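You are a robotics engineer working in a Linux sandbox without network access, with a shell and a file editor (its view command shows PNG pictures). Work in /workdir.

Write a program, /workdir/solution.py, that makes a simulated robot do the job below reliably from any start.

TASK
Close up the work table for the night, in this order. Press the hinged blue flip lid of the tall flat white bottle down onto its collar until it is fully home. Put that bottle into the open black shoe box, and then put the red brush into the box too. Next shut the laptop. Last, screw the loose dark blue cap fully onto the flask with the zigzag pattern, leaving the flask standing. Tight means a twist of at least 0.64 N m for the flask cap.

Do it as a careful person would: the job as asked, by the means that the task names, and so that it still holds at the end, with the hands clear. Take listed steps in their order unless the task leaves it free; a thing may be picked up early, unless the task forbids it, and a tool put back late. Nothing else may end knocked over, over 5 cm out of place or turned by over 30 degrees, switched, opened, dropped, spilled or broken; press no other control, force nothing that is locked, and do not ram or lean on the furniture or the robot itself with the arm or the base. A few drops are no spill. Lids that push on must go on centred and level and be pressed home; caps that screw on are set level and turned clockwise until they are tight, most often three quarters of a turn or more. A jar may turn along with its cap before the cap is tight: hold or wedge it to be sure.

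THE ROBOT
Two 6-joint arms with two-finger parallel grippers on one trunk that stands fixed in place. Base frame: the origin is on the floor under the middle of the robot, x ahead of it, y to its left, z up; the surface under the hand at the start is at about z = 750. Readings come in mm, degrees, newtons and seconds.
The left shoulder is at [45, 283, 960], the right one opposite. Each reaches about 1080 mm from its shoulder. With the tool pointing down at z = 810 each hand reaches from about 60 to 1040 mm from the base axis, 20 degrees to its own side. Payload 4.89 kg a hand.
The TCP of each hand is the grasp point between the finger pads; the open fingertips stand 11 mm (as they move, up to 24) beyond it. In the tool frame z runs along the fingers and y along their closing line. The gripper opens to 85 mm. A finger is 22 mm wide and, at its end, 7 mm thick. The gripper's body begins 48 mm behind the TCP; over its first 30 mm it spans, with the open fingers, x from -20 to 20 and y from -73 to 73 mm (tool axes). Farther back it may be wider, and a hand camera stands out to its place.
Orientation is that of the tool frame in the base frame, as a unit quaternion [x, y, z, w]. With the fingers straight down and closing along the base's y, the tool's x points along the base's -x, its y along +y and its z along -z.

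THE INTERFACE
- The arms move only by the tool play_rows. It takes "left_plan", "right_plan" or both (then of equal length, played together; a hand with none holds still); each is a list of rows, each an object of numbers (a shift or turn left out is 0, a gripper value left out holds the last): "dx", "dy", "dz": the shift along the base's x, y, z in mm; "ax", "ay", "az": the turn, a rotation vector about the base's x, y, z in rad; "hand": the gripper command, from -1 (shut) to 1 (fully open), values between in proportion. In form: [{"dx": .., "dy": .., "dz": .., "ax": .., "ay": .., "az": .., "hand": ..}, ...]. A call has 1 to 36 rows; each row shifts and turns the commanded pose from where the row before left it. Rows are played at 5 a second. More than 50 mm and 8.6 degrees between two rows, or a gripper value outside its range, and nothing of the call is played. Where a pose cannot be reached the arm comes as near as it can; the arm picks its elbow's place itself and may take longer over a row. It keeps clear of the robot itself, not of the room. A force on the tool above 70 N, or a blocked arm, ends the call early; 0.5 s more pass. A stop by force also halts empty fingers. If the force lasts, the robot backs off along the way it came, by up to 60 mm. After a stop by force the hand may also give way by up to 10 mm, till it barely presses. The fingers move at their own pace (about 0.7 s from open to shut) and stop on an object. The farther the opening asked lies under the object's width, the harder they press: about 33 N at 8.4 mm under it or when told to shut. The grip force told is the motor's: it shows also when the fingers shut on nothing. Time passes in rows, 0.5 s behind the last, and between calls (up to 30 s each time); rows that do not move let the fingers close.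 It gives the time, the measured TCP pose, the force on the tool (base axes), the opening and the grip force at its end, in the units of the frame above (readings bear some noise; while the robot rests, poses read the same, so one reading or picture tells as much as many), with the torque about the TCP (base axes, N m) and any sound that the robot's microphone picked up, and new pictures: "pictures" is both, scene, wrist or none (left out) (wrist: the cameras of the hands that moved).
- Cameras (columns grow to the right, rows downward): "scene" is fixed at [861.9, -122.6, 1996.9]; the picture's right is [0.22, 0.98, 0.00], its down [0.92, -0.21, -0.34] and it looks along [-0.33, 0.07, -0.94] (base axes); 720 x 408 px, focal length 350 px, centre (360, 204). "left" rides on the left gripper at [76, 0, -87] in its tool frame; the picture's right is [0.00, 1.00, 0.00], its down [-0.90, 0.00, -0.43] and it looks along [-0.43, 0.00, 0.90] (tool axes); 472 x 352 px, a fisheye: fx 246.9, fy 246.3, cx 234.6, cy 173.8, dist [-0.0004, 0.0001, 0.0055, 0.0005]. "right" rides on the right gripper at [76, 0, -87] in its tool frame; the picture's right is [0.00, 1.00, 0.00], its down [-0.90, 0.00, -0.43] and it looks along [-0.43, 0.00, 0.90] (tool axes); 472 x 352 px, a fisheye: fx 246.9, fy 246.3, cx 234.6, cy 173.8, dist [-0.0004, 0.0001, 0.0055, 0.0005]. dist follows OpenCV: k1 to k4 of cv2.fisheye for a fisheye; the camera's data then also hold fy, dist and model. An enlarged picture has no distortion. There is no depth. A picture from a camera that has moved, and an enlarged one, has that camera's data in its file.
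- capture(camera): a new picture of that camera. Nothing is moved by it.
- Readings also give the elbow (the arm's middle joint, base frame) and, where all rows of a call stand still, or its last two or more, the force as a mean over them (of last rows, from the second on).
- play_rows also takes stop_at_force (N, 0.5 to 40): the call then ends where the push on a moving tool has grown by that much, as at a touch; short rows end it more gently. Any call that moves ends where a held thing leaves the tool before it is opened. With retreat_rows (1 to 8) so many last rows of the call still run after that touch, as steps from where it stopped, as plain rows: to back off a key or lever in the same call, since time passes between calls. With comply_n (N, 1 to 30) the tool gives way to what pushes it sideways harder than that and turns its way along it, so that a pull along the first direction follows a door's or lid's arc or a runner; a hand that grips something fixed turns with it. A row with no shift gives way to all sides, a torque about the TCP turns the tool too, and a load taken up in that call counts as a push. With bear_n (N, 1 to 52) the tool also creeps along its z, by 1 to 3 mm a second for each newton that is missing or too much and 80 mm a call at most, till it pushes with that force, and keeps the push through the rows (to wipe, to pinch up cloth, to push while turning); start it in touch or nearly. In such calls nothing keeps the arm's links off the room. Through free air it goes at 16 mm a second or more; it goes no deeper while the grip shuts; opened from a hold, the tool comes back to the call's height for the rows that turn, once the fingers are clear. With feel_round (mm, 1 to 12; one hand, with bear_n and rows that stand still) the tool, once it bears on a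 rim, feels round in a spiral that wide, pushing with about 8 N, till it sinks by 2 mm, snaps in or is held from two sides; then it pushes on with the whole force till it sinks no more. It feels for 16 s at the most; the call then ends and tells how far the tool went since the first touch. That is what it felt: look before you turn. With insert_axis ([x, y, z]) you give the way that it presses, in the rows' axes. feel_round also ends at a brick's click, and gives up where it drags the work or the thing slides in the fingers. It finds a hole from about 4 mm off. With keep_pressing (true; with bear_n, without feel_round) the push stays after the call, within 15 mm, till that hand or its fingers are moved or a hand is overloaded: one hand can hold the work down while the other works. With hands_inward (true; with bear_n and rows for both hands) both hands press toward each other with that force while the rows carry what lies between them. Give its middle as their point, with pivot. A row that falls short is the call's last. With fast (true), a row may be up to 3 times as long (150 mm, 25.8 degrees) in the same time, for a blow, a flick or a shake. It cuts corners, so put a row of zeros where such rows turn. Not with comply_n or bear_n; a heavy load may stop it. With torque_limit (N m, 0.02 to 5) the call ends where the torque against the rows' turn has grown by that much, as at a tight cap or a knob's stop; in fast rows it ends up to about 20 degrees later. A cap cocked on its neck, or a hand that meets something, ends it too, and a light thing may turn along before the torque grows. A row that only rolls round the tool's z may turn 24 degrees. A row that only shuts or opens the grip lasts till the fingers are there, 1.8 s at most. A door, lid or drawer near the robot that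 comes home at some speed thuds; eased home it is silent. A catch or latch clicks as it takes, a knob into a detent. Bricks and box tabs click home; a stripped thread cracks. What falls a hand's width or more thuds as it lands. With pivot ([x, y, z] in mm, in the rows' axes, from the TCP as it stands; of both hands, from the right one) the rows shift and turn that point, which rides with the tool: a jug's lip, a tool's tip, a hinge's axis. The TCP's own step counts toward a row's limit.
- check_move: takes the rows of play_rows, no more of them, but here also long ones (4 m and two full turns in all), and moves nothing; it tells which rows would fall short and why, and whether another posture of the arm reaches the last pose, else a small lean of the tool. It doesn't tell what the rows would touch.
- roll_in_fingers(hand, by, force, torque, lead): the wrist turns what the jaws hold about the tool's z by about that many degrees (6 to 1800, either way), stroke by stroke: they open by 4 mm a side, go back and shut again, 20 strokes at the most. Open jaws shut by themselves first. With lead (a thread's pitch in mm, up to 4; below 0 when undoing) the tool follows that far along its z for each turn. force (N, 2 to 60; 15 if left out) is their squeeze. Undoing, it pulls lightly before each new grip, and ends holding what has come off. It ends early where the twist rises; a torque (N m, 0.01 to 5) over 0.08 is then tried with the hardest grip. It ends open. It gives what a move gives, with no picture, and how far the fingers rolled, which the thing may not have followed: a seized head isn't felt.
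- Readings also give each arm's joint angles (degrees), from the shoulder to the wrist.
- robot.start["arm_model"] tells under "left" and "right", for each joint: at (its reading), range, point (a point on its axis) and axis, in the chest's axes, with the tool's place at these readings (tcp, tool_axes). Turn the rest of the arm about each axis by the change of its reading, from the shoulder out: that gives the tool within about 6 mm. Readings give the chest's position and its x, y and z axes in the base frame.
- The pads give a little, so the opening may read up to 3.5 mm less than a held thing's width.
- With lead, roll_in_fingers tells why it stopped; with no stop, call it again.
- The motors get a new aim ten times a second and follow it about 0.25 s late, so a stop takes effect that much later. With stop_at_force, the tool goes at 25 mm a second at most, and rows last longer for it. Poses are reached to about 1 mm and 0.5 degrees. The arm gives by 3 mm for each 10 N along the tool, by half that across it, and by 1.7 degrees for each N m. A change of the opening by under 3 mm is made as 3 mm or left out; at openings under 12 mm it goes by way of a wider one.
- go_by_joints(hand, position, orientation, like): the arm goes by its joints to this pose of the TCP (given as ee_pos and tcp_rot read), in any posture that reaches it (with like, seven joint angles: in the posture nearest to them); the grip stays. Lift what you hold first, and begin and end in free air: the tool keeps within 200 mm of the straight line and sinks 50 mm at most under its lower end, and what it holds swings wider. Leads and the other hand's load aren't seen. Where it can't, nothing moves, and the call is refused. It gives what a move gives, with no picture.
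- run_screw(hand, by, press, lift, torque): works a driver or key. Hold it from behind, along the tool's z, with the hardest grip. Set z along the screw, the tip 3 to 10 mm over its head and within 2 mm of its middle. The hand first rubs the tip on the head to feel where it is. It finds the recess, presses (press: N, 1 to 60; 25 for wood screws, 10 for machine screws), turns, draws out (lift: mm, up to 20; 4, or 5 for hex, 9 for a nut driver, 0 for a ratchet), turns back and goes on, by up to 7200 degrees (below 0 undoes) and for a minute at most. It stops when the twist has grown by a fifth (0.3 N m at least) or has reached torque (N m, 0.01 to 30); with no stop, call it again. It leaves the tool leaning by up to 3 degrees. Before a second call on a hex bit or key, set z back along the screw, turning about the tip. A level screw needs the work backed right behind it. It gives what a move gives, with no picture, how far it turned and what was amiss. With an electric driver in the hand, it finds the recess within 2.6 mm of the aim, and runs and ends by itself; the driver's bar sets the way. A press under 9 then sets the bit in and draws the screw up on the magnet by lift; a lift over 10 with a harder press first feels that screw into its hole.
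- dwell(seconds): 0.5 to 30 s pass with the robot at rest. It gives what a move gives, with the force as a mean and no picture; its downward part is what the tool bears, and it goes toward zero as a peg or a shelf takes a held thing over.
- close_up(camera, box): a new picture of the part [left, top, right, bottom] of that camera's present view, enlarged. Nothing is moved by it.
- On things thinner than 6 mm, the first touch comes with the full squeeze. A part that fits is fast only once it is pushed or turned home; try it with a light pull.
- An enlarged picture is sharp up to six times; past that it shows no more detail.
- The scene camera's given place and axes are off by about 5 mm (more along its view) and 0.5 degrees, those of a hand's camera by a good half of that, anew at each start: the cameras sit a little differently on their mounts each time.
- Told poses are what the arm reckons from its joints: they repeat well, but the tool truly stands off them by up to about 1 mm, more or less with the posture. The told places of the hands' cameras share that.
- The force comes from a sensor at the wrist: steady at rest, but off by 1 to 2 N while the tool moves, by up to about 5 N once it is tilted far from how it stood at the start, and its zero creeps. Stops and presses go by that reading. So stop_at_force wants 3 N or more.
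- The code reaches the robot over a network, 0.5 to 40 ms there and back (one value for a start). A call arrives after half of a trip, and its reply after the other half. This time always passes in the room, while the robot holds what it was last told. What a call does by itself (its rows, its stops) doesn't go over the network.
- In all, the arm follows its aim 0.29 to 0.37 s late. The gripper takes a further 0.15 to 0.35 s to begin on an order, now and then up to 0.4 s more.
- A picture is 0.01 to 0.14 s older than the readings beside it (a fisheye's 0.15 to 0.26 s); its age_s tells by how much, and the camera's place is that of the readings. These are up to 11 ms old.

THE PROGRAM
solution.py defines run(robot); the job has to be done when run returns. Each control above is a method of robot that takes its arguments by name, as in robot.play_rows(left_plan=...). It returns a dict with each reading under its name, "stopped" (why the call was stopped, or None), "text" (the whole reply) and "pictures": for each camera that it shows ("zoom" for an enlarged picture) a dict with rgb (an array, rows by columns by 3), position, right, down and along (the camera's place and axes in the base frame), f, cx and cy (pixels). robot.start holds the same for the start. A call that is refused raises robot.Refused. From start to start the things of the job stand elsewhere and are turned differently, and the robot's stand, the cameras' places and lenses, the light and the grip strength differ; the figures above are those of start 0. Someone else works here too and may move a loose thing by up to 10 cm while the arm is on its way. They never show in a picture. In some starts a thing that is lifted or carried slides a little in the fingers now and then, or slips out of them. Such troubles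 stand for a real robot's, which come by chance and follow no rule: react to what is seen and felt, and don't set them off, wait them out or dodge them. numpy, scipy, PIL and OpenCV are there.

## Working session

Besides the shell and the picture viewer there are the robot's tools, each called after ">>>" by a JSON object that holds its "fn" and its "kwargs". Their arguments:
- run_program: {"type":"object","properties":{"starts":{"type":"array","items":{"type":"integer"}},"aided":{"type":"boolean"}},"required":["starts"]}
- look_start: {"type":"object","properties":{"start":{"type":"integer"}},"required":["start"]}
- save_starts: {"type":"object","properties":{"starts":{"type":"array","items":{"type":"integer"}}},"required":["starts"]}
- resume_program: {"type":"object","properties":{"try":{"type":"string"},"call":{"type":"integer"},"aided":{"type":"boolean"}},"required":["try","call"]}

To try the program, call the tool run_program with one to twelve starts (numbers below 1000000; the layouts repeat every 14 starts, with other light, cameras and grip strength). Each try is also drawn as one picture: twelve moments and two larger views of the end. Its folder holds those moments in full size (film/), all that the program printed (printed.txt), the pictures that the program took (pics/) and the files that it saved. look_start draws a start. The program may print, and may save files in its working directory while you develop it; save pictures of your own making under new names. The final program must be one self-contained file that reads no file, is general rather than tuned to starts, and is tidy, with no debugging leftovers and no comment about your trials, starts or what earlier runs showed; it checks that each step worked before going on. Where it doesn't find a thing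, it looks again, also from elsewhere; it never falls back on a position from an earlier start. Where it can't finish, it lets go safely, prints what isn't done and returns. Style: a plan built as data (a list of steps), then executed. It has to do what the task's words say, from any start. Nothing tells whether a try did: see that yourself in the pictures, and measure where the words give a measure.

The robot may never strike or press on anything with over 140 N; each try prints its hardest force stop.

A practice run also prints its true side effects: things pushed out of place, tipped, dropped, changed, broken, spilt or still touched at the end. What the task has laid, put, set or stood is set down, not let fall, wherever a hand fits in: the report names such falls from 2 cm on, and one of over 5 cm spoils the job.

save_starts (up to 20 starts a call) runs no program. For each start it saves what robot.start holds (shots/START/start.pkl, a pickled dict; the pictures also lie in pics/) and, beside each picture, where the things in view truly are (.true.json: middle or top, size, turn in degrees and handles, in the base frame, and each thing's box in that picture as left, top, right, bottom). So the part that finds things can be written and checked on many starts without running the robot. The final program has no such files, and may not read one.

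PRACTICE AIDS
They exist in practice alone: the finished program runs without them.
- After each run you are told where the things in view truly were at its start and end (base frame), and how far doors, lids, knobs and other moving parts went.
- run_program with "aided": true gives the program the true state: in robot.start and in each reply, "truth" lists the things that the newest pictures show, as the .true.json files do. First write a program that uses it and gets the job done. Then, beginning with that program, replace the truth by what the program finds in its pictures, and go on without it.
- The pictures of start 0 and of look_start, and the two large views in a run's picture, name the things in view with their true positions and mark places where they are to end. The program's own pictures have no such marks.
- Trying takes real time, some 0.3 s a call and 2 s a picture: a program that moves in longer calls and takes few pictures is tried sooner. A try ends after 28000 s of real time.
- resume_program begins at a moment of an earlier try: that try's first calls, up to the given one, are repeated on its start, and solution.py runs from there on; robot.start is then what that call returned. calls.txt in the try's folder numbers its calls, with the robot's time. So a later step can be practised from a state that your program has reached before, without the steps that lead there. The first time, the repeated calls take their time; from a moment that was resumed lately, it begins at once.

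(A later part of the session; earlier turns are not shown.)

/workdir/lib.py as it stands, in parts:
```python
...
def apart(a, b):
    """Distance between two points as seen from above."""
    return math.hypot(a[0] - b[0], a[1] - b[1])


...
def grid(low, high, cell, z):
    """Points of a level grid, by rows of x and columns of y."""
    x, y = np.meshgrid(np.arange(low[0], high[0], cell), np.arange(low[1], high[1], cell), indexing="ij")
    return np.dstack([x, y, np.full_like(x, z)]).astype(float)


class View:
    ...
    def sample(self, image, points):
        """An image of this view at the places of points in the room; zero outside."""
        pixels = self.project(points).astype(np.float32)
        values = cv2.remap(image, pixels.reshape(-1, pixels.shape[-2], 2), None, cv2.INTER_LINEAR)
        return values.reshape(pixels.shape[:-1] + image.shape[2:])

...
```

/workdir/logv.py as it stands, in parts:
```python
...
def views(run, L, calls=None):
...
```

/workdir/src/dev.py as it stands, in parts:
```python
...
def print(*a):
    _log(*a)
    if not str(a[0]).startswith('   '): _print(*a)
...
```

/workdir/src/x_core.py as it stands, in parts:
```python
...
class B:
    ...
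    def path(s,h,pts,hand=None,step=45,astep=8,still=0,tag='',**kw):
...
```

View /workdir/tmp/m.png

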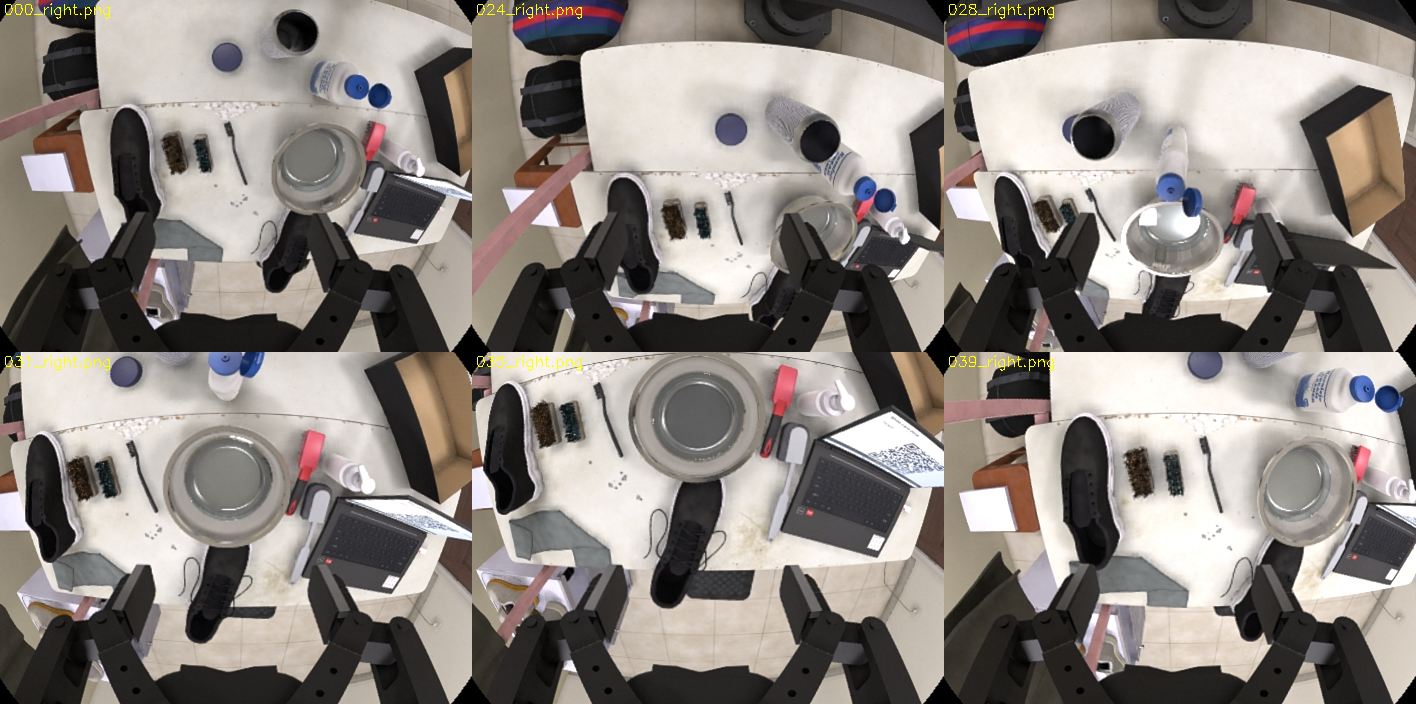

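```bash
cd /workdir && cut -c1-200 runs/018_start6/dev.txt | sed -n 8,200p
```

```text
2. press the bottle's flip lid home
    [find 42] bottle 3v True q0.85 [533. -12.   0. 108.] err [-0.7 -1.1  0.4 -1.7]
    [best] reach the flip lid: 65 of 4/4 ['left']
      [call 52 t=98.7] stopped in row 7 (left hand): the force on the tool changed by as much as was asked; the commanded pose now li ['heard: click']
  the flip lid was pressed down to +0.5 mm from home
    [find 64] bottle 3v True q0.84 [535. -12.   0.   0.] err [ 0.6 -1.2  0.4  0. ]
3. put the bottle into the box
    [find 75] box 3v True q0.96 [596. 357.  89.] err [ 0.1  2.5 -0.9]
    [find 85] bottle 3v True q0.84 [535. -12.   0.   0.] err [ 0.7 -1.   0.4  0. ]
    [best] put the bottle into the box: 65 of 2/4 ['left']
      [hold 93 t=191.7] bottle tcp [534. -12. 941.] w 41.4 g 21.4 F [-0.6, -0.1, -0.2] M [0.01, 0.33, 0.0] in hand [-1.  0. 88.] tilt 0
      [hold 94 t=193.6] bottle tcp [ 535.  -12. 1042.] w 41.4 g 21.7 F [0.1, 0.1, -7.2] M [-0.02, 0.02, -0.01] in hand [-2. -0. 88.] tilt 1
      [hold 95 t=196.3] bottle tcp [534. -12. 991.] w 41.4 g 21.6 F [0.6, 0.5, -6.5] M [-0.09, 0.09, 0.02] in hand [-1.  0. 88.] tilt 1
      [hold 96 t=200.7] bottle tcp [535. -13. 941.] w 41.4 g 21.7 F [-0.3, 0.3, -4.6] M [-0.01, 0.1, 0.01] in hand [-1.  0. 88.] tilt 1
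      [call 96 t=200.7] stopped in row 20 (left hand): the force on the tool changed by as much as was asked; the commanded pose now l 
      [hold 97 t=202.2] bottle tcp [535. -13. 941.] w 59.7 g 0.4 F [-0.6, 0.3, 0.0] M [-0.07, -0.03, 0.01] in hand [-3. 10. 88.] tilt 0
      [truth 98] cream cleaner [524.0, -10.0, 853.0] -> [522.0, -10.0, 853.0] yaw 91.0->91.0 tilt 0
  the bottle slid in the fingers and was set down again
    [find 108] box 3v True q0.96 [596. 356.  89.] err [ 0.1  1.3 -1.1]
    [find 118] bottle 3v True q0.85 [522. -11.   0.   0.] err [ 0.5 -1.5 -0.6  0. ]
    [best] put the bottle into the box: 66 of 2/4 ['left']
      [hold 126 t=264.5] bottle tcp [523. -12. 940.] w 45.6 g 21.6 F [-0.2, 0.2, -7.0] M [-0.04, -0.01, 0.01] in hand [-2.  1. 77.] tilt 0
      [hold 127 t=265.7] bottle tcp [523. -11. 997.] w 45.6 g 21.8 F [0.6, 0.6, -8.1] M [-0.1, 0.09, 0.01] in hand [-1.  1. 78.] tilt 0
    [best] put the bottle into the box: 68 of 3/4 []
      [hold 128 t=273.5] bottle tcp [ 598.  468. 1132.] w 41.0 g 22.8 F [0.1, 0.4, -6.1] M [-0.06, 0.04, 0.03] in hand [-2.  1. 90.] tilt 0
      [hold 131 t=280.9] bottle tcp [598. 468. 990.] w 41.0 g 21.3 F [0.2, 0.4, -6.6] M [-0.06, 0.05, 0.02] in hand [-2.  1. 91.] tilt 1
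      [hold 132 t=284.8] bottle tcp [598. 468. 948.] w 41.0 g 21.6 F [0.8, 0.4, -5.8] M [-0.04, 0.14, 0.02] in hand [-2.  2. 91.] tilt 1
      [call 132 t=284.8] stopped in row 17 (left hand): the force on the tool changed by as much as was asked; the commanded pose now l 
      [hold 133 t=286.0] bottle tcp [598. 468. 948.] w 58.9 g 0.1 F [0.1, 0.2, 0.0] M [-0.02, 0.03, 0.01] in hand [-3.  3. 91.] tilt 0
    [find 144] bottle 3v True q0.86 [600. 470. 269.   0.] err [ -0.9  -1.1  -1.1 -11.1]
4. put the brush into the box
    [find 153] box 3v True q0.73 [596. 354.  89.] err [-0.3 -0.9 -1.1]
    [find 163] brush 3v True q0.88 [676. -42. 169.] err [-0.1 -0.9  0.8]
    [best] take the brush: -22 of 36/36 ['left']
      [hold 171 t=364.8] brush tcp [591. -26. 795.] w 36.5 g 22.3 F [0.8, 0.9, -0.6] M [-0.13, 0.13, -0.02] in hand [-78.  -0.  36.] tilt 0
      [hold 172 t=367.0] brush tcp [572. -21. 919.] w 36.5 g 22.5 F [0.0, 1.1, -0.6] M [-0.14, 0.03, -0.01] in hand [-78.  -1.  35.] tilt 0
    [best] lay the brush down: 113 of 34/53 []
      [hold 173 t=374.9] brush tcp [515. -43. 820.] w 36.5 g 23.4 F [1.0, -0.1, -0.3] M [-0.06, 0.16, 0.07] in hand [-77.   1.  37.] tilt 3
      [hold 174 t=375.8] brush tcp [513. -42. 814.] w 36.5 g 23.2 F [1.0, -0.2, 0.1] M [-0.05, 0.17, 0.07] in hand [-78.  -0.  36.] tilt 3
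      [hold 175 t=378.9] brush tcp [514. -42. 784.] w 36.5 g 23.6 F [1.7, 0.2, 0.9] M [-0.11, 0.18, 0.09] in hand [-79.   0.  34.] tilt 0
      [call 175 t=378.9] stopped in row 13 (left hand): the force on the tool changed by as much as was asked; the commanded pose now l 
      [hold 176 t=380.3] brush tcp [514. -42. 784.] w 54.3 g 0.1 F [1.5, 0.2, 0.1] M [-0.08, 0.22, 0.09] in hand [-79.   0.  33.] tilt 0
    [find 187] brush 3v True q0.70 [530.  41. 258.] err [ 0.4 -0.  -0.4]
    [best] put the brush into the box: 66 of 19/24 ['left']
      [hold 194 t=412.4] brush tcp [520.  -3. 796.] w 36.9 g 22.9 F [0.0, 0.3, -0.7] M [-0.05, 0.01, 0.0] in hand [45. -1. 16.] tilt 1
      [hold 195 t=413.5] brush tcp [520.  -3. 821.] w 36.9 g 23.1 F [0.1, 0.2, -0.9] M [-0.03, 0.03, 0.01] in hand [45. -1. 16.] tilt 0
    [best] put the brush into the box: 68 of 6/12 []
      [hold 196 t=418.4] brush tcp [ 595.  279. 1031.] w 36.5 g 22.5 F [-0.4, 0.2, -1.0] M [-0.03, -0.05, 0.02] in hand [45. -0. 12.] tilt 3
      [hold 199 t=429.0] brush tcp [595. 279. 814.] w 36.5 g 22.9 F [-0.1, 0.1, 0.3] M [-0.03, -0.01, 0.04] in hand [44. -0. 12.] tilt 3
      [hold 200 t=432.1] brush tcp [594. 279. 784.] w 36.5 g 23.0 F [0.4, 0.0, 1.6] M [-0.07, -0.01, 0.04] in hand [45. -1. 10.] tilt 0
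      [call 200 t=432.1] stopped in row 13 (left hand): the force on the tool changed by as much as was asked; the commanded pose now l 
      [hold 201 t=433.4] brush tcp [594. 279. 784.] w 54.3 g 0.1 F [0.2, 0.2, 0.6] M [-0.03, 0.03, 0.02] in hand [45. -0. 10.] tilt 0
    [find 212] brush 3v True q0.69 [594. 324. 268.] err [ 0.5  0.2 -0.9]
5. shut the laptop
    [find 221] laptop 3v True q0.71 [764. 199. -16. 111.] err [-5.1 -8.2 -0.3  0.5]
    [find 230] laptop 3v True q0.72 [764. 199. -16. 112.] err [-4.7 -8.1 -0.1  0.6]
    [best] reach the laptop's lid: 80 of 22/40 ['left']
      [call 238 t=499.3] stopped in row 11 (left hand): the force on the tool changed by as much as was asked; the commanded pose now l 
  the laptop's lid was pressed down to +2.0 mm from shut
    [find 249] laptop 3v True q0.79 [766. 205. -16.  -5.] err [-3.2 -1.6  0.  -4.5]
    [find 258] laptop 3v True q0.80 [767. 206. -16. -12.] err [ -2.   -0.8  -0.5 -11.7]
6. screw the cap onto the flask
    [find 268] flask 3v True q0.92 [ 392. -108.] err [-0.4 -0.9]
    [find 277] cap 3v True q0.83 [ 449. -400.] err [-1.5 -0.4]
    [best] turn the cap while the other hand holds the flask: 134 of 17/17 ['right']
      [hold 283 t=575.0] cap tcp [ 449. -400.  783.] w 64.2 g 22.8 F [0.5, -0.6, -0.3] M [0.09, 0.07, -0.02] in hand [ 0. -1. 12.] tilt 1
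      [hold 284 t=576.1] cap tcp [ 449. -400.  808.] w 64.2 g 22.7 F [0.2, -0.8, -0.2] M [0.12, 0.02, -0.02] in hand [-0. -1. 11.] tilt 0
    [best] hold the flask: 76 of 34/72 []
      [hold 285 t=581.2] cap tcp [ 448. -149. 1010.] w 64.2 g 22.7 F [-0.2, -0.7, -0.1] M [0.12, -0.04, -0.01] in hand [-0.  0. 11.] tilt 1
      [hold 291 t=594.1] cap tcp [ 448. -150. 1010.] w 64.2 g 22.9 F [-0.4, -0.8, -0.3] M [0.14, -0.07, -0.01] in hand [ 0.  1. 11.] tilt 0
      [hold 295 t=610.3] flask tcp [ 344.  364. 1053.] w 84.7 g 0.0 F [-2.1, 2.4, 1.4] M [-0.09, -0.22, 0.13] in hand [-169. -208.  440.] tilt 0
      [hold 296 t=625.3] flask tcp [379.  33. 916.] w 84.7 g 0.1 F [-3.0, 1.3, 3.4] M [0.44, -0.39, 0.37] in hand [-18.  68. 139.] tilt 0
      [truth 297] zigzag-patterned flask [392.0, -107.0, 850.0] -> [388.0, -115.0, 850.0] yaw -31.0->-37.0 tilt 0
      [hold 297 t=630.2] flask tcp [389. -58. 879.] w 84.7 g 0.1 F [-3.0, 0.6, 3.4] M [0.47, -0.45, 0.31] in hand [ 4. 32. 56.] tilt 0
      [call 297 t=630.2] stopped in row 11 (left hand): the force on the tool changed by as much as was asked; the commanded pose now l 
  the fingers met something on their way to the flask
      [hold 298 t=632.6] flask tcp [454.  37. 930.] w 84.7 g 0.0 F [-3.6, 0.1, 3.5] M [0.51, -0.5, 0.35] in hand [  4.  34. 181.] tilt 0
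    [best] lay the cap down: 116 of 34/36 []
      [hold 300 t=643.1] cap tcp [ 448. -400.  809.] w 63.8 g 21.4 F [0.2, -0.5, -0.1] M [0.09, 0.01, -0.01] in hand [ 1. -1. 14.] tilt 1
      [hold 301 t=644.1] cap tcp [ 449. -400.  800.] w 63.8 g 20.7 F [0.2, -1.0, -0.2] M [0.16, 0.03, -0.01] in hand [ 0. -1. 15.] tilt 1
      [hold 302 t=646.9] cap tcp [ 449. -401.  776.] w 63.8 g 21.8 F [0.6, -0.9, 0.2] M [0.15, 0.03, 0.0] in hand [-0. -1. 15.] tilt 0
      [call 302 t=646.9] stopped in row 11 (right hand): the force on the tool changed by as much as was asked; the commanded pose now  
      [hold 303 t=648.3] cap tcp [ 449. -400.  776.] w 81.7 g 0.1 F [0.2, -1.1, -0.2] M [0.17, 0.03, 0.0] in hand [-0. -1. 15.] tilt 0
    [find 314] flask 3v True q0.91 [ 388. -116.] err [-0.3 -1.1]
    [find 323] cap 3v True q0.84 [ 448. -400.] err [-1.5 -0.4]
    [best] turn the cap while the other hand holds the flask: 134 of 17/17 ['right']
      [hold 329 t=691.7] cap tcp [ 450. -400.  782.] w 64.2 g 23.3 F [-0.1, -0.4, -0.9] M [0.06, -0.01, -0.01] in hand [ 0. -1. 11.] tilt 0
      [hold 330 t=692.8] cap tcp [ 447. -401.  808.] w 64.2 g 22.9 F [-0.1, -0.6, -0.7] M [0.11, -0.02, -0.01] in hand [-0. -1. 11.] tilt 0
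    [best] hold the flask: 76 of 33/72 []
      [hold 331 t=695.1] cap tcp [ 462. -330.  871.] w 0.4 g 1.4 F [-0.2, -1.1, -0.6] M [0.17, -0.05, -0.02] in hand [ 26.  -6. 109.] tilt 0
      [call 331 t=695.1] stopped in row 7 (right hand): the held thing left the tool; the commanded pose is now the measured one 
  the cap slipped out of the fingers
    [find 341] flask 3v True q0.92 [ 387. -116.] err [-0.6 -1.4]
    [find 350] cap 3v True q0.84 [ 458. -357.] err [-1.   0.1]
    [best] turn the cap while the other hand holds the flask: 134 of 35/35 ['right']
      [hold 356 t=735.8] cap tcp [ 458. -357.  782.] w 64.2 g 23.5 F [-0.4, -0.5, -0.5] M [0.09, -0.07, -0.01] in hand [ 0. -1. 11.] tilt 0
      [hold 357 t=737.1] cap tcp [ 458. -356.  808.] w 43.3 g 2.1 F [0.2, -1.0, -0.4] M [0.15, 0.02, -0.03] in hand [ 1. -1. 47.] tilt 0
      [call 357 t=737.1] stopped in row 2 (right hand): the held thing left the tool; the commanded pose is now the measured one 
  the cap slipped out of the fingers
Not done: screw the cap onto the flask
cpu 31
```

```bash
cd /workdir && cut -c1-200 runs/018_start7/dev.txt | sed -n 13,200p | grep -v "\[find"
```

```text
3. put the bottle into the box
    [best] put the bottle into the box: 67 of 4/4 ['left']
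      [hold 88 t=168.5] bottle tcp [340.  94. 940.] w 46.0 g 28.6 F [-0.8, -0.6, -7.2] M [0.09, -0.1, 0.0] in hand [ 1.  1. 77.] tilt 1
      [hold 89 t=169.8] bottle tcp [339.  95. 997.] w 46.0 g 29.8 F [-0.3, 0.0, -7.3] M [0.02, -0.03, -0.01] in hand [ 1.  1. 77.] tilt 0
    [best] put the bottle into the box: 65 of 4/4 []
      [hold 90 t=175.7] bottle tcp [ 315.  416. 1132.] w 45.6 g 28.6 F [-0.5, 0.1, -6.2] M [-0.02, -0.09, 0.01] in hand [ 1.  1. 78.] tilt 0
      [hold 93 t=183.1] bottle tcp [316. 416. 990.] w 45.6 g 28.1 F [-0.4, 0.0, -6.6] M [-0.01, -0.06, 0.01] in hand [ 2.  1. 78.] tilt 0
      [hold 94 t=187.8] bottle tcp [316. 417. 934.] w 45.6 g 28.3 F [0.1, -0.3, -5.7] M [0.02, -0.05, 0.0] in hand [ 2.  0. 78.] tilt 0
      [call 94 t=187.8] stopped in row 21 (left hand): the force on the tool changed by as much as was asked; the commanded pose now l 
      [hold 95 t=189.0] bottle tcp [316. 417. 935.] w 64.0 g 0.1 F [-0.5, 0.1, 0.4] M [-0.02, -0.06, 0.0] in hand [ 1.  1. 78.] tilt 0
4. put the brush into the box
    [best] take the brush: -10 of 36/36 ['left']
      [hold 131 t=253.4] brush tcp [591.  28. 795.] w 36.9 g 30.4 F [0.8, -0.2, 0.6] M [0.08, 0.17, 0.04] in hand [-72.  -0.  47.] tilt 1
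      [hold 132 t=255.4] brush tcp [557.  34. 913.] w 0.0 g 23.5 F [0.9, -0.3, 0.4] M [0.07, 0.13, 0.03] in hand [ -2. -39. 155.] tilt 0
      [call 132 t=255.4] stopped in row 7 (left hand): the held thing left the tool; the commanded pose is now the measured one 
  the brush slipped out of the fingers
    [best] put the brush into the box: 62 of 18/24 ['left']
      [hold 170 t=338.1] brush tcp [549.   9. 796.] w 36.9 g 30.2 F [0.2, 0.6, 0.0] M [-0.09, 0.04, 0.0] in hand [-64.  -1.  16.] tilt 0
      [truth 171] steel bowl [687.0, -144.0, 798.0] -> [691.0, -161.0, 798.0] yaw 90.0->86.0 tilt 0
      [hold 171 t=339.9] brush tcp [549.  10. 912.] w 36.4 g 30.4 F [-1.4, 0.0, -0.2] M [0.01, -0.19, -0.01] in hand [-64.  -1.  18.] tilt 1
    [best] put the brush into the box: 62 of 3/12 []
      [hold 172 t=347.2] brush tcp [ 466.  274. 1030.] w 36.4 g 30.0 F [-0.6, 0.5, 0.5] M [-0.08, -0.11, 0.01] in hand [-62.  -0.  17.] tilt 8
      [hold 175 t=357.5] brush tcp [466. 274. 815.] w 36.4 g 29.9 F [-0.3, -0.3, -0.2] M [0.05, -0.07, 0.01] in hand [-63.  -0.  17.] tilt 8
      [hold 176 t=360.9] brush tcp [467. 274. 781.] w 36.4 g 30.3 F [-0.5, 0.0, 1.6] M [-0.05, -0.13, -0.01] in hand [-65.   0.   8.] tilt 0
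      [call 176 t=360.9] stopped in row 14 (left hand): the force on the tool changed by as much as was asked; the commanded pose now l 
      [hold 177 t=362.1] brush tcp [466. 274. 781.] w 55.2 g 0.2 F [-0.7, 0.6, 0.8] M [-0.08, -0.11, 0.01] in hand [-65.   0.   7.] tilt 0
5. shut the laptop
    [best] reach the laptop's lid: 80 of 20/40 ['left']
      [call 205 t=422.0] stopped in row 11 (left hand): the force on the tool changed by as much as was asked; the commanded pose now l 
  the laptop's lid was pressed down to +1.4 mm from shut
6. screw the cap onto the flask
    [best] turn the cap while the other hand holds the flask: 134 of 35/35 ['right']
      [hold 241 t=482.9] cap tcp [ 450. -350.  783.] w 64.3 g 29.8 F [-0.1, 0.7, -0.1] M [-0.07, -0.03, -0.01] in hand [-0.  0. 12.] tilt 1
      [hold 242 t=484.0] cap tcp [ 450. -350.  808.] w 64.3 g 30.3 F [0.0, 0.3, -0.2] M [-0.02, -0.02, 0.01] in hand [-1. -0. 12.] tilt 1
    [best] hold the flask: 76 of 26/72 []
      [hold 243 t=487.7] cap tcp [ 522. -136. 1009.] w 64.0 g 28.5 F [-0.2, -0.6, -0.1] M [0.1, -0.04, 0.01] in hand [-0. -0. 14.] tilt 0
      [hold 249 t=502.7] cap tcp [ 523. -137. 1010.] w 64.0 g 28.7 F [-0.6, 0.5, -0.4] M [-0.04, -0.09, 0.01] in hand [-1. -1. 15.] tilt 0
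      [hold 253 t=518.9] flask tcp [ 372.  371. 1053.] w 85.2 g 0.0 F [0.3, -0.5, 1.5] M [0.09, 0.18, 0.09] in hand [ 103. -462.  200.] tilt 0
      [hold 254 t=533.9] flask tcp [437.  47. 917.] w 85.2 g 0.0 F [1.2, -1.2, 0.3] M [0.17, 0.22, 0.17] in hand [  45. -138.   60.] tilt 0
      [truth 255] zigzag-patterned flask [470.0, -91.0, 850.0] -> [523.0, -201.0, 787.0] yaw -54.0->26.0 tilt 90
      [hold 255 t=540.6] flask tcp [464. -88. 860.] w 85.2 g 0.1 F [1.1, -1.3, 0.4] M [0.13, 0.21, 0.2] in hand [  44. -114.   82.] tilt 90
      [hold 256 t=542.2] flask tcp [464. -88. 860.] w 0.0 g 24.9 F [0.9, -1.2, 0.3] M [0.13, 0.19, 0.18] in hand [  44. -114.   81.] tilt 90
  the jaws shut to 0 mm, not on the flask
      [hold 257 t=544.0] flask tcp [464. -88. 860.] w 85.2 g 0.0 F [1.0, -1.2, 0.5] M [0.14, 0.22, 0.2] in hand [  44. -114.   81.] tilt 90
      [hold 258 t=546.5] flask tcp [348. -88. 907.] w 85.2 g 0.0 F [1.4, -1.3, 0.4] M [0.14, 0.23, 0.18] in hand [  44. -114.  207.] tilt 90
    [best] lay the cap down: 116 of 24/31 []
      [hold 260 t=556.7] cap tcp [ 450. -350.  809.] w 63.2 g 26.2 F [-0.7, 0.6, -0.1] M [-0.07, -0.1, 0.04] in hand [-1. -0. 20.] tilt 0
      [hold 261 t=557.7] cap tcp [ 450. -350.  801.] w 63.2 g 26.2 F [0.0, -0.4, 0.8] M [0.06, -0.01, 0.02] in hand [-1.  1. 20.] tilt 0
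      [hold 262 t=560.1] cap tcp [ 451. -350.  781.] w 63.2 g 25.9 F [-0.4, 0.3, 1.0] M [-0.02, -0.12, 0.01] in hand [-1. -0. 19.] tilt 0
      [call 262 t=560.1] stopped in row 9 (right hand): the force on the tool changed by as much as was asked; the commanded pose now l 
      [hold 263 t=561.5] cap tcp [ 451. -350.  781.] w 81.6 g 0.0 F [-0.5, 0.3, 0.5] M [-0.01, -0.08, 0.02] in hand [-1. -0. 20.] tilt 0
  the flask cannot be seen clearly
  the flask cannot be seen clearly
Not done: screw the cap onto the flask
cpu 43
```

```bash
cd /workdir
cat > tmp/t31.py <<'E'
import sys; sys.path.insert(0,'.')
import lib as L, logv, numpy as np, cv2
vs=logv.views('018_start3',L,range(100,200))
t=vs[-1].T['cream cleaner']; print(t)
c=np.array(t['centre'],float)
vs.sort(key=lambda v:L.apart(v.origin,c))
ims=[]
for v in vs[:4]:
    g=L.grid(c[:2]-130,c[:2]+130,0.7,773)
    im=v.sample(v.raw,g).copy()
    for k in range(-120,121,20):
        p=int((k+130)/0.7); cv2.line(im,(p,0),(p,8),(255,0,0),1); cv2.line(im,(0,p),(8,p),(255,0,0),1)
    ims.append(im); print(v.n,v.origin.round())
cv2.imwrite('tmp/m.png',np.hstack(ims)[:,:,::-1])
E
python3 tmp/t31.py
```

```text
{'name': 'cream cleaner', 'centre': [527.0, -170.0, 773.0], 'size': [80.0, 46.0, 205.0], 'yaw': 34.0, 'tilt': 90, 'foot_top_z': [750.0, 796.0]}
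171 [ 541. -121. 1246.]
130 [ 563. -129. 1246.]
115 [ 498.  -62. 1149.]
162 [ 498.  -62. 1148.]
```

View /workdir/tmp/m.png

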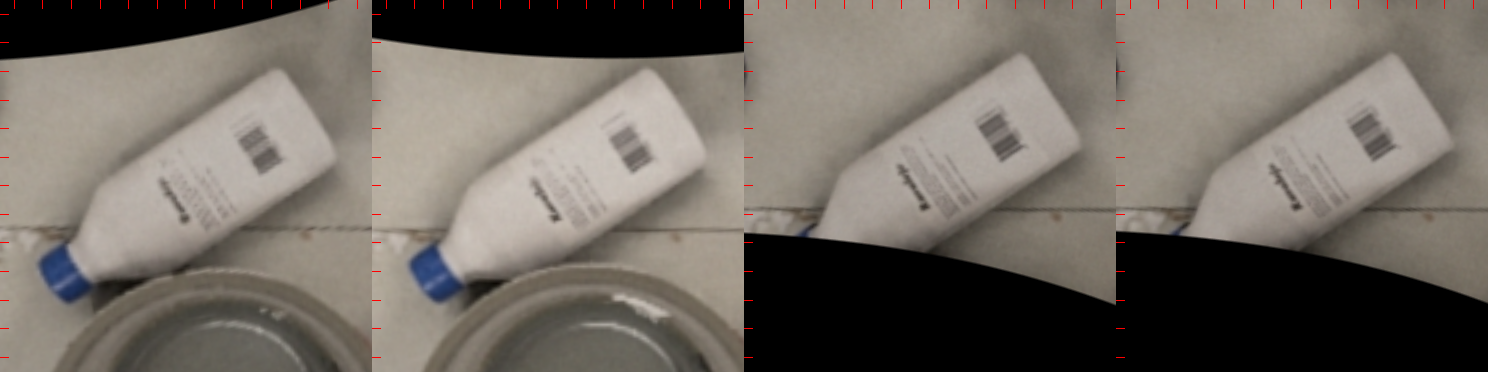

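```bash
cd /workdir && for s in 5 11; do echo == $s; cut -c1-170 runs/018_start$s/dev.txt | grep -v "\[hold" | sed -n '/^4\./,/^5\./p;/^6\./,/^7/p' | grep -v "force on the tool changed"; done
```

```text
== 5
4. put the brush into the box
    [find 114] box 3v True q0.75 [395. 333.   8.] err [-2.2  1.   0.5]
    [find 123] brush 3v True q0.81 [677.  10. 169.] err [0.6 1.3 1.3]
    [best] take the brush: 9 of 48/48 ['left']
    [best] lay the brush down: 116 of 30/46 []
    [find 146] brush 3v True q0.74 [501.  41. 259.] err [ 0.9  1.3 -0.1]
    [best] put the brush into the box: 67 of 10/24 ['left']
      [truth 151] red sole brush [500.0, 40.0, 770.0] -> [551.0, 44.0, 770.0] yaw 169.0->170.0 tilt 0
  the fingers met something on their way to the brush
    [find 162] box 3v True q0.75 [394. 334.   8.] err [-3.   1.7 -0. ]
    [find 171] brush 3v True q0.72 [552.  46. 260.] err [ 1.   2.2 -0.4]
    [find 180] brush 3v True q0.71 [552.  46. 260.] err [ 0.8  1.7 -0.1]
    [best] put the brush into the box: 65 of 10/24 ['left']
    [best] put the brush into the box: 66 of 3/12 []
    [find 205] brush 3v True q0.59 [367. 329.   9.] err [0.6 0.1 0.7]
5. shut the laptop
6. screw the cap onto the flask
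    [find 243] flask 3v True q0.89 [ 377. -235.] err [1.  0.2]
    [find 252] cap 3v True q0.85 [ 451. -350.] err [ 0.6 -0.4]
    [best] turn the cap while the other hand holds the flask: 130 of 33/33 ['right']
    [best] hold the flask: 72 of 23/72 []
      [truth 272] zigzag-patterned flask [376.0, -235.0, 850.0] -> [376.0, -237.0, 850.0] yaw -119.0->-122.0 tilt 0
   touched True [-0.5 -0.  27.6] [-0.5, 0.1, 1.8]
   stroke 219 [ 0.5 -0.8 25. ] [-1.5, -0.6, 6.1] [0.01, -0.09, 0.03] 0.02
      [call 293 t=587.5] stopped in row 22 (right hand): the torque grew by the amount asked; the commanded pose is now the measured on 
   stroke 341 [ 0.3 -0.  22.9] [-0.1, -0.5, 2.4] [-0.01, -0.18, -0.48] -0.49
      [truth 295] zigzag-patterned flask [376.0, -237.0, 850.0] -> [375.0, -237.0, 850.0] yaw -122.0->-126.0 tilt 0
   slow 362 [-0.2 -0.1 22.6] [-0.7, -1.4, 1.1] [0.06, -0.06, 1.14] 1.13
  the cap was turned by 362 degrees, up to a twist of 1.13 N m
    [find 310] cap 3v True q0.86 [ 376. -237.] err [ 0.  -0.5]
7. take the hands clear
== 11
4. put the brush into the box
    [find 118] box 3v True q0.74 [499. 349. 124.] err [ 1.9 -0.5  0.4]
    [find 127] brush 3v True q0.83 [620. 123. 187.] err [ 2.1 -1.1 -0.3]
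    [best] put the brush into the box: 54 of 4/4 ['left']
      [truth 132] red sole brush [618.0, 124.0, 770.0] -> [567.0, 102.0, 770.0] yaw 97.0->97.0 tilt 0
      [truth 133] red sole brush [567.0, 102.0, 770.0] -> [563.0, 117.0, 770.0] yaw 97.0->97.0 tilt 2
      [truth 134] red sole brush [563.0, 117.0, 770.0] -> [563.0, 117.0, 770.0] yaw 97.0->97.0 tilt 0
  the jaws shut to 22 mm, not on the brush
    [find 145] box 3v True q0.75 [499. 349. 124.] err [ 1.9 -0.6  0.4]
    [find 154] brush 3v True q0.83 [565. 116. 187.] err [ 1.9 -0.6 -0.3]
    [find 163] brush 3v True q0.84 [566. 117. 187.] err [ 2.9 -0.5  0.3]
    [best] put the brush into the box: 59 of 8/24 ['left']
    [best] put the brush into the box: 62 of 1/12 []
    [find 188] brush 3v True q0.80 [508. 335. 305.] err [ 1.2  0.3 -0.4]
5. shut the laptop
6. screw the cap onto the flask
    [find 226] flask 3v True q0.86 [ 466. -488.] err [-1.2  0.5]
    [find 235] cap 3v True q0.79 [ 499. -400.] err [-1.1 -0.2]
    [best] turn the cap while the other hand holds the flask: 116 of 5/5 ['right']
    [best] hold the flask: 65 of 16/72 []
      [truth 258] zigzag-patterned flask [467.0, -489.0, 850.0] -> [473.0, -501.0, 850.0] yaw -102.0->-87.0 tilt 0
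      [truth 259] zigzag-patterned flask [473.0, -501.0, 850.0] -> [478.0, -500.0, 850.0] yaw -87.0->-85.0 tilt 0
  the flask is no longer where it was
    [best] lay the cap down: 116 of 28/31 []
    [find 281] flask 3v True q0.85 [ 478. -499.] err [-0.5  0. ]
    [find 290] cap 3v True q0.81 [ 500. -260.] err [-0.7 -0.7]
    [best] turn the cap while the other hand holds the flask: 125 of 17/34 ['right']
    [best] hold the flask: 65 of 16/72 []
      [truth 314] zigzag-patterned flask [478.0, -499.0, 850.0] -> [475.0, -503.0, 850.0] yaw -85.0->-87.0 tilt 0
   touched True [-0.1 -0.3 36.8] [-0.8, -0.1, 0.2]
   stroke 219 [ 0.   0.2 34.3] [1.0, 1.8, 6.5] [0.09, -0.03, 0.07] 0.05
      [call 334 t=736.7] stopped in row 22 (right hand): the torque grew by the amount asked; the commanded pose is now the measured on 
   stroke 341 [ 0.  -0.1 21.2] [1.1, 0.0, -0.2] [0.04, 0.04, -0.59] -0.61
      [truth 336] zigzag-patterned flask [475.0, -504.0, 850.0] -> [474.0, -503.0, 850.0] yaw -86.0->-91.0 tilt 1
   slow 362 [-0.2  0.2 21.4] [-0.6, -0.6, 0.1] [0.14, 0.0, 1.16] 1.14
  the cap was turned by 362 degrees, up to a twist of 1.14 N m
    [find 352] cap 3v True q0.80 [ 474. -502.] err [-0.5  0.1]
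7. take the hands clear
```

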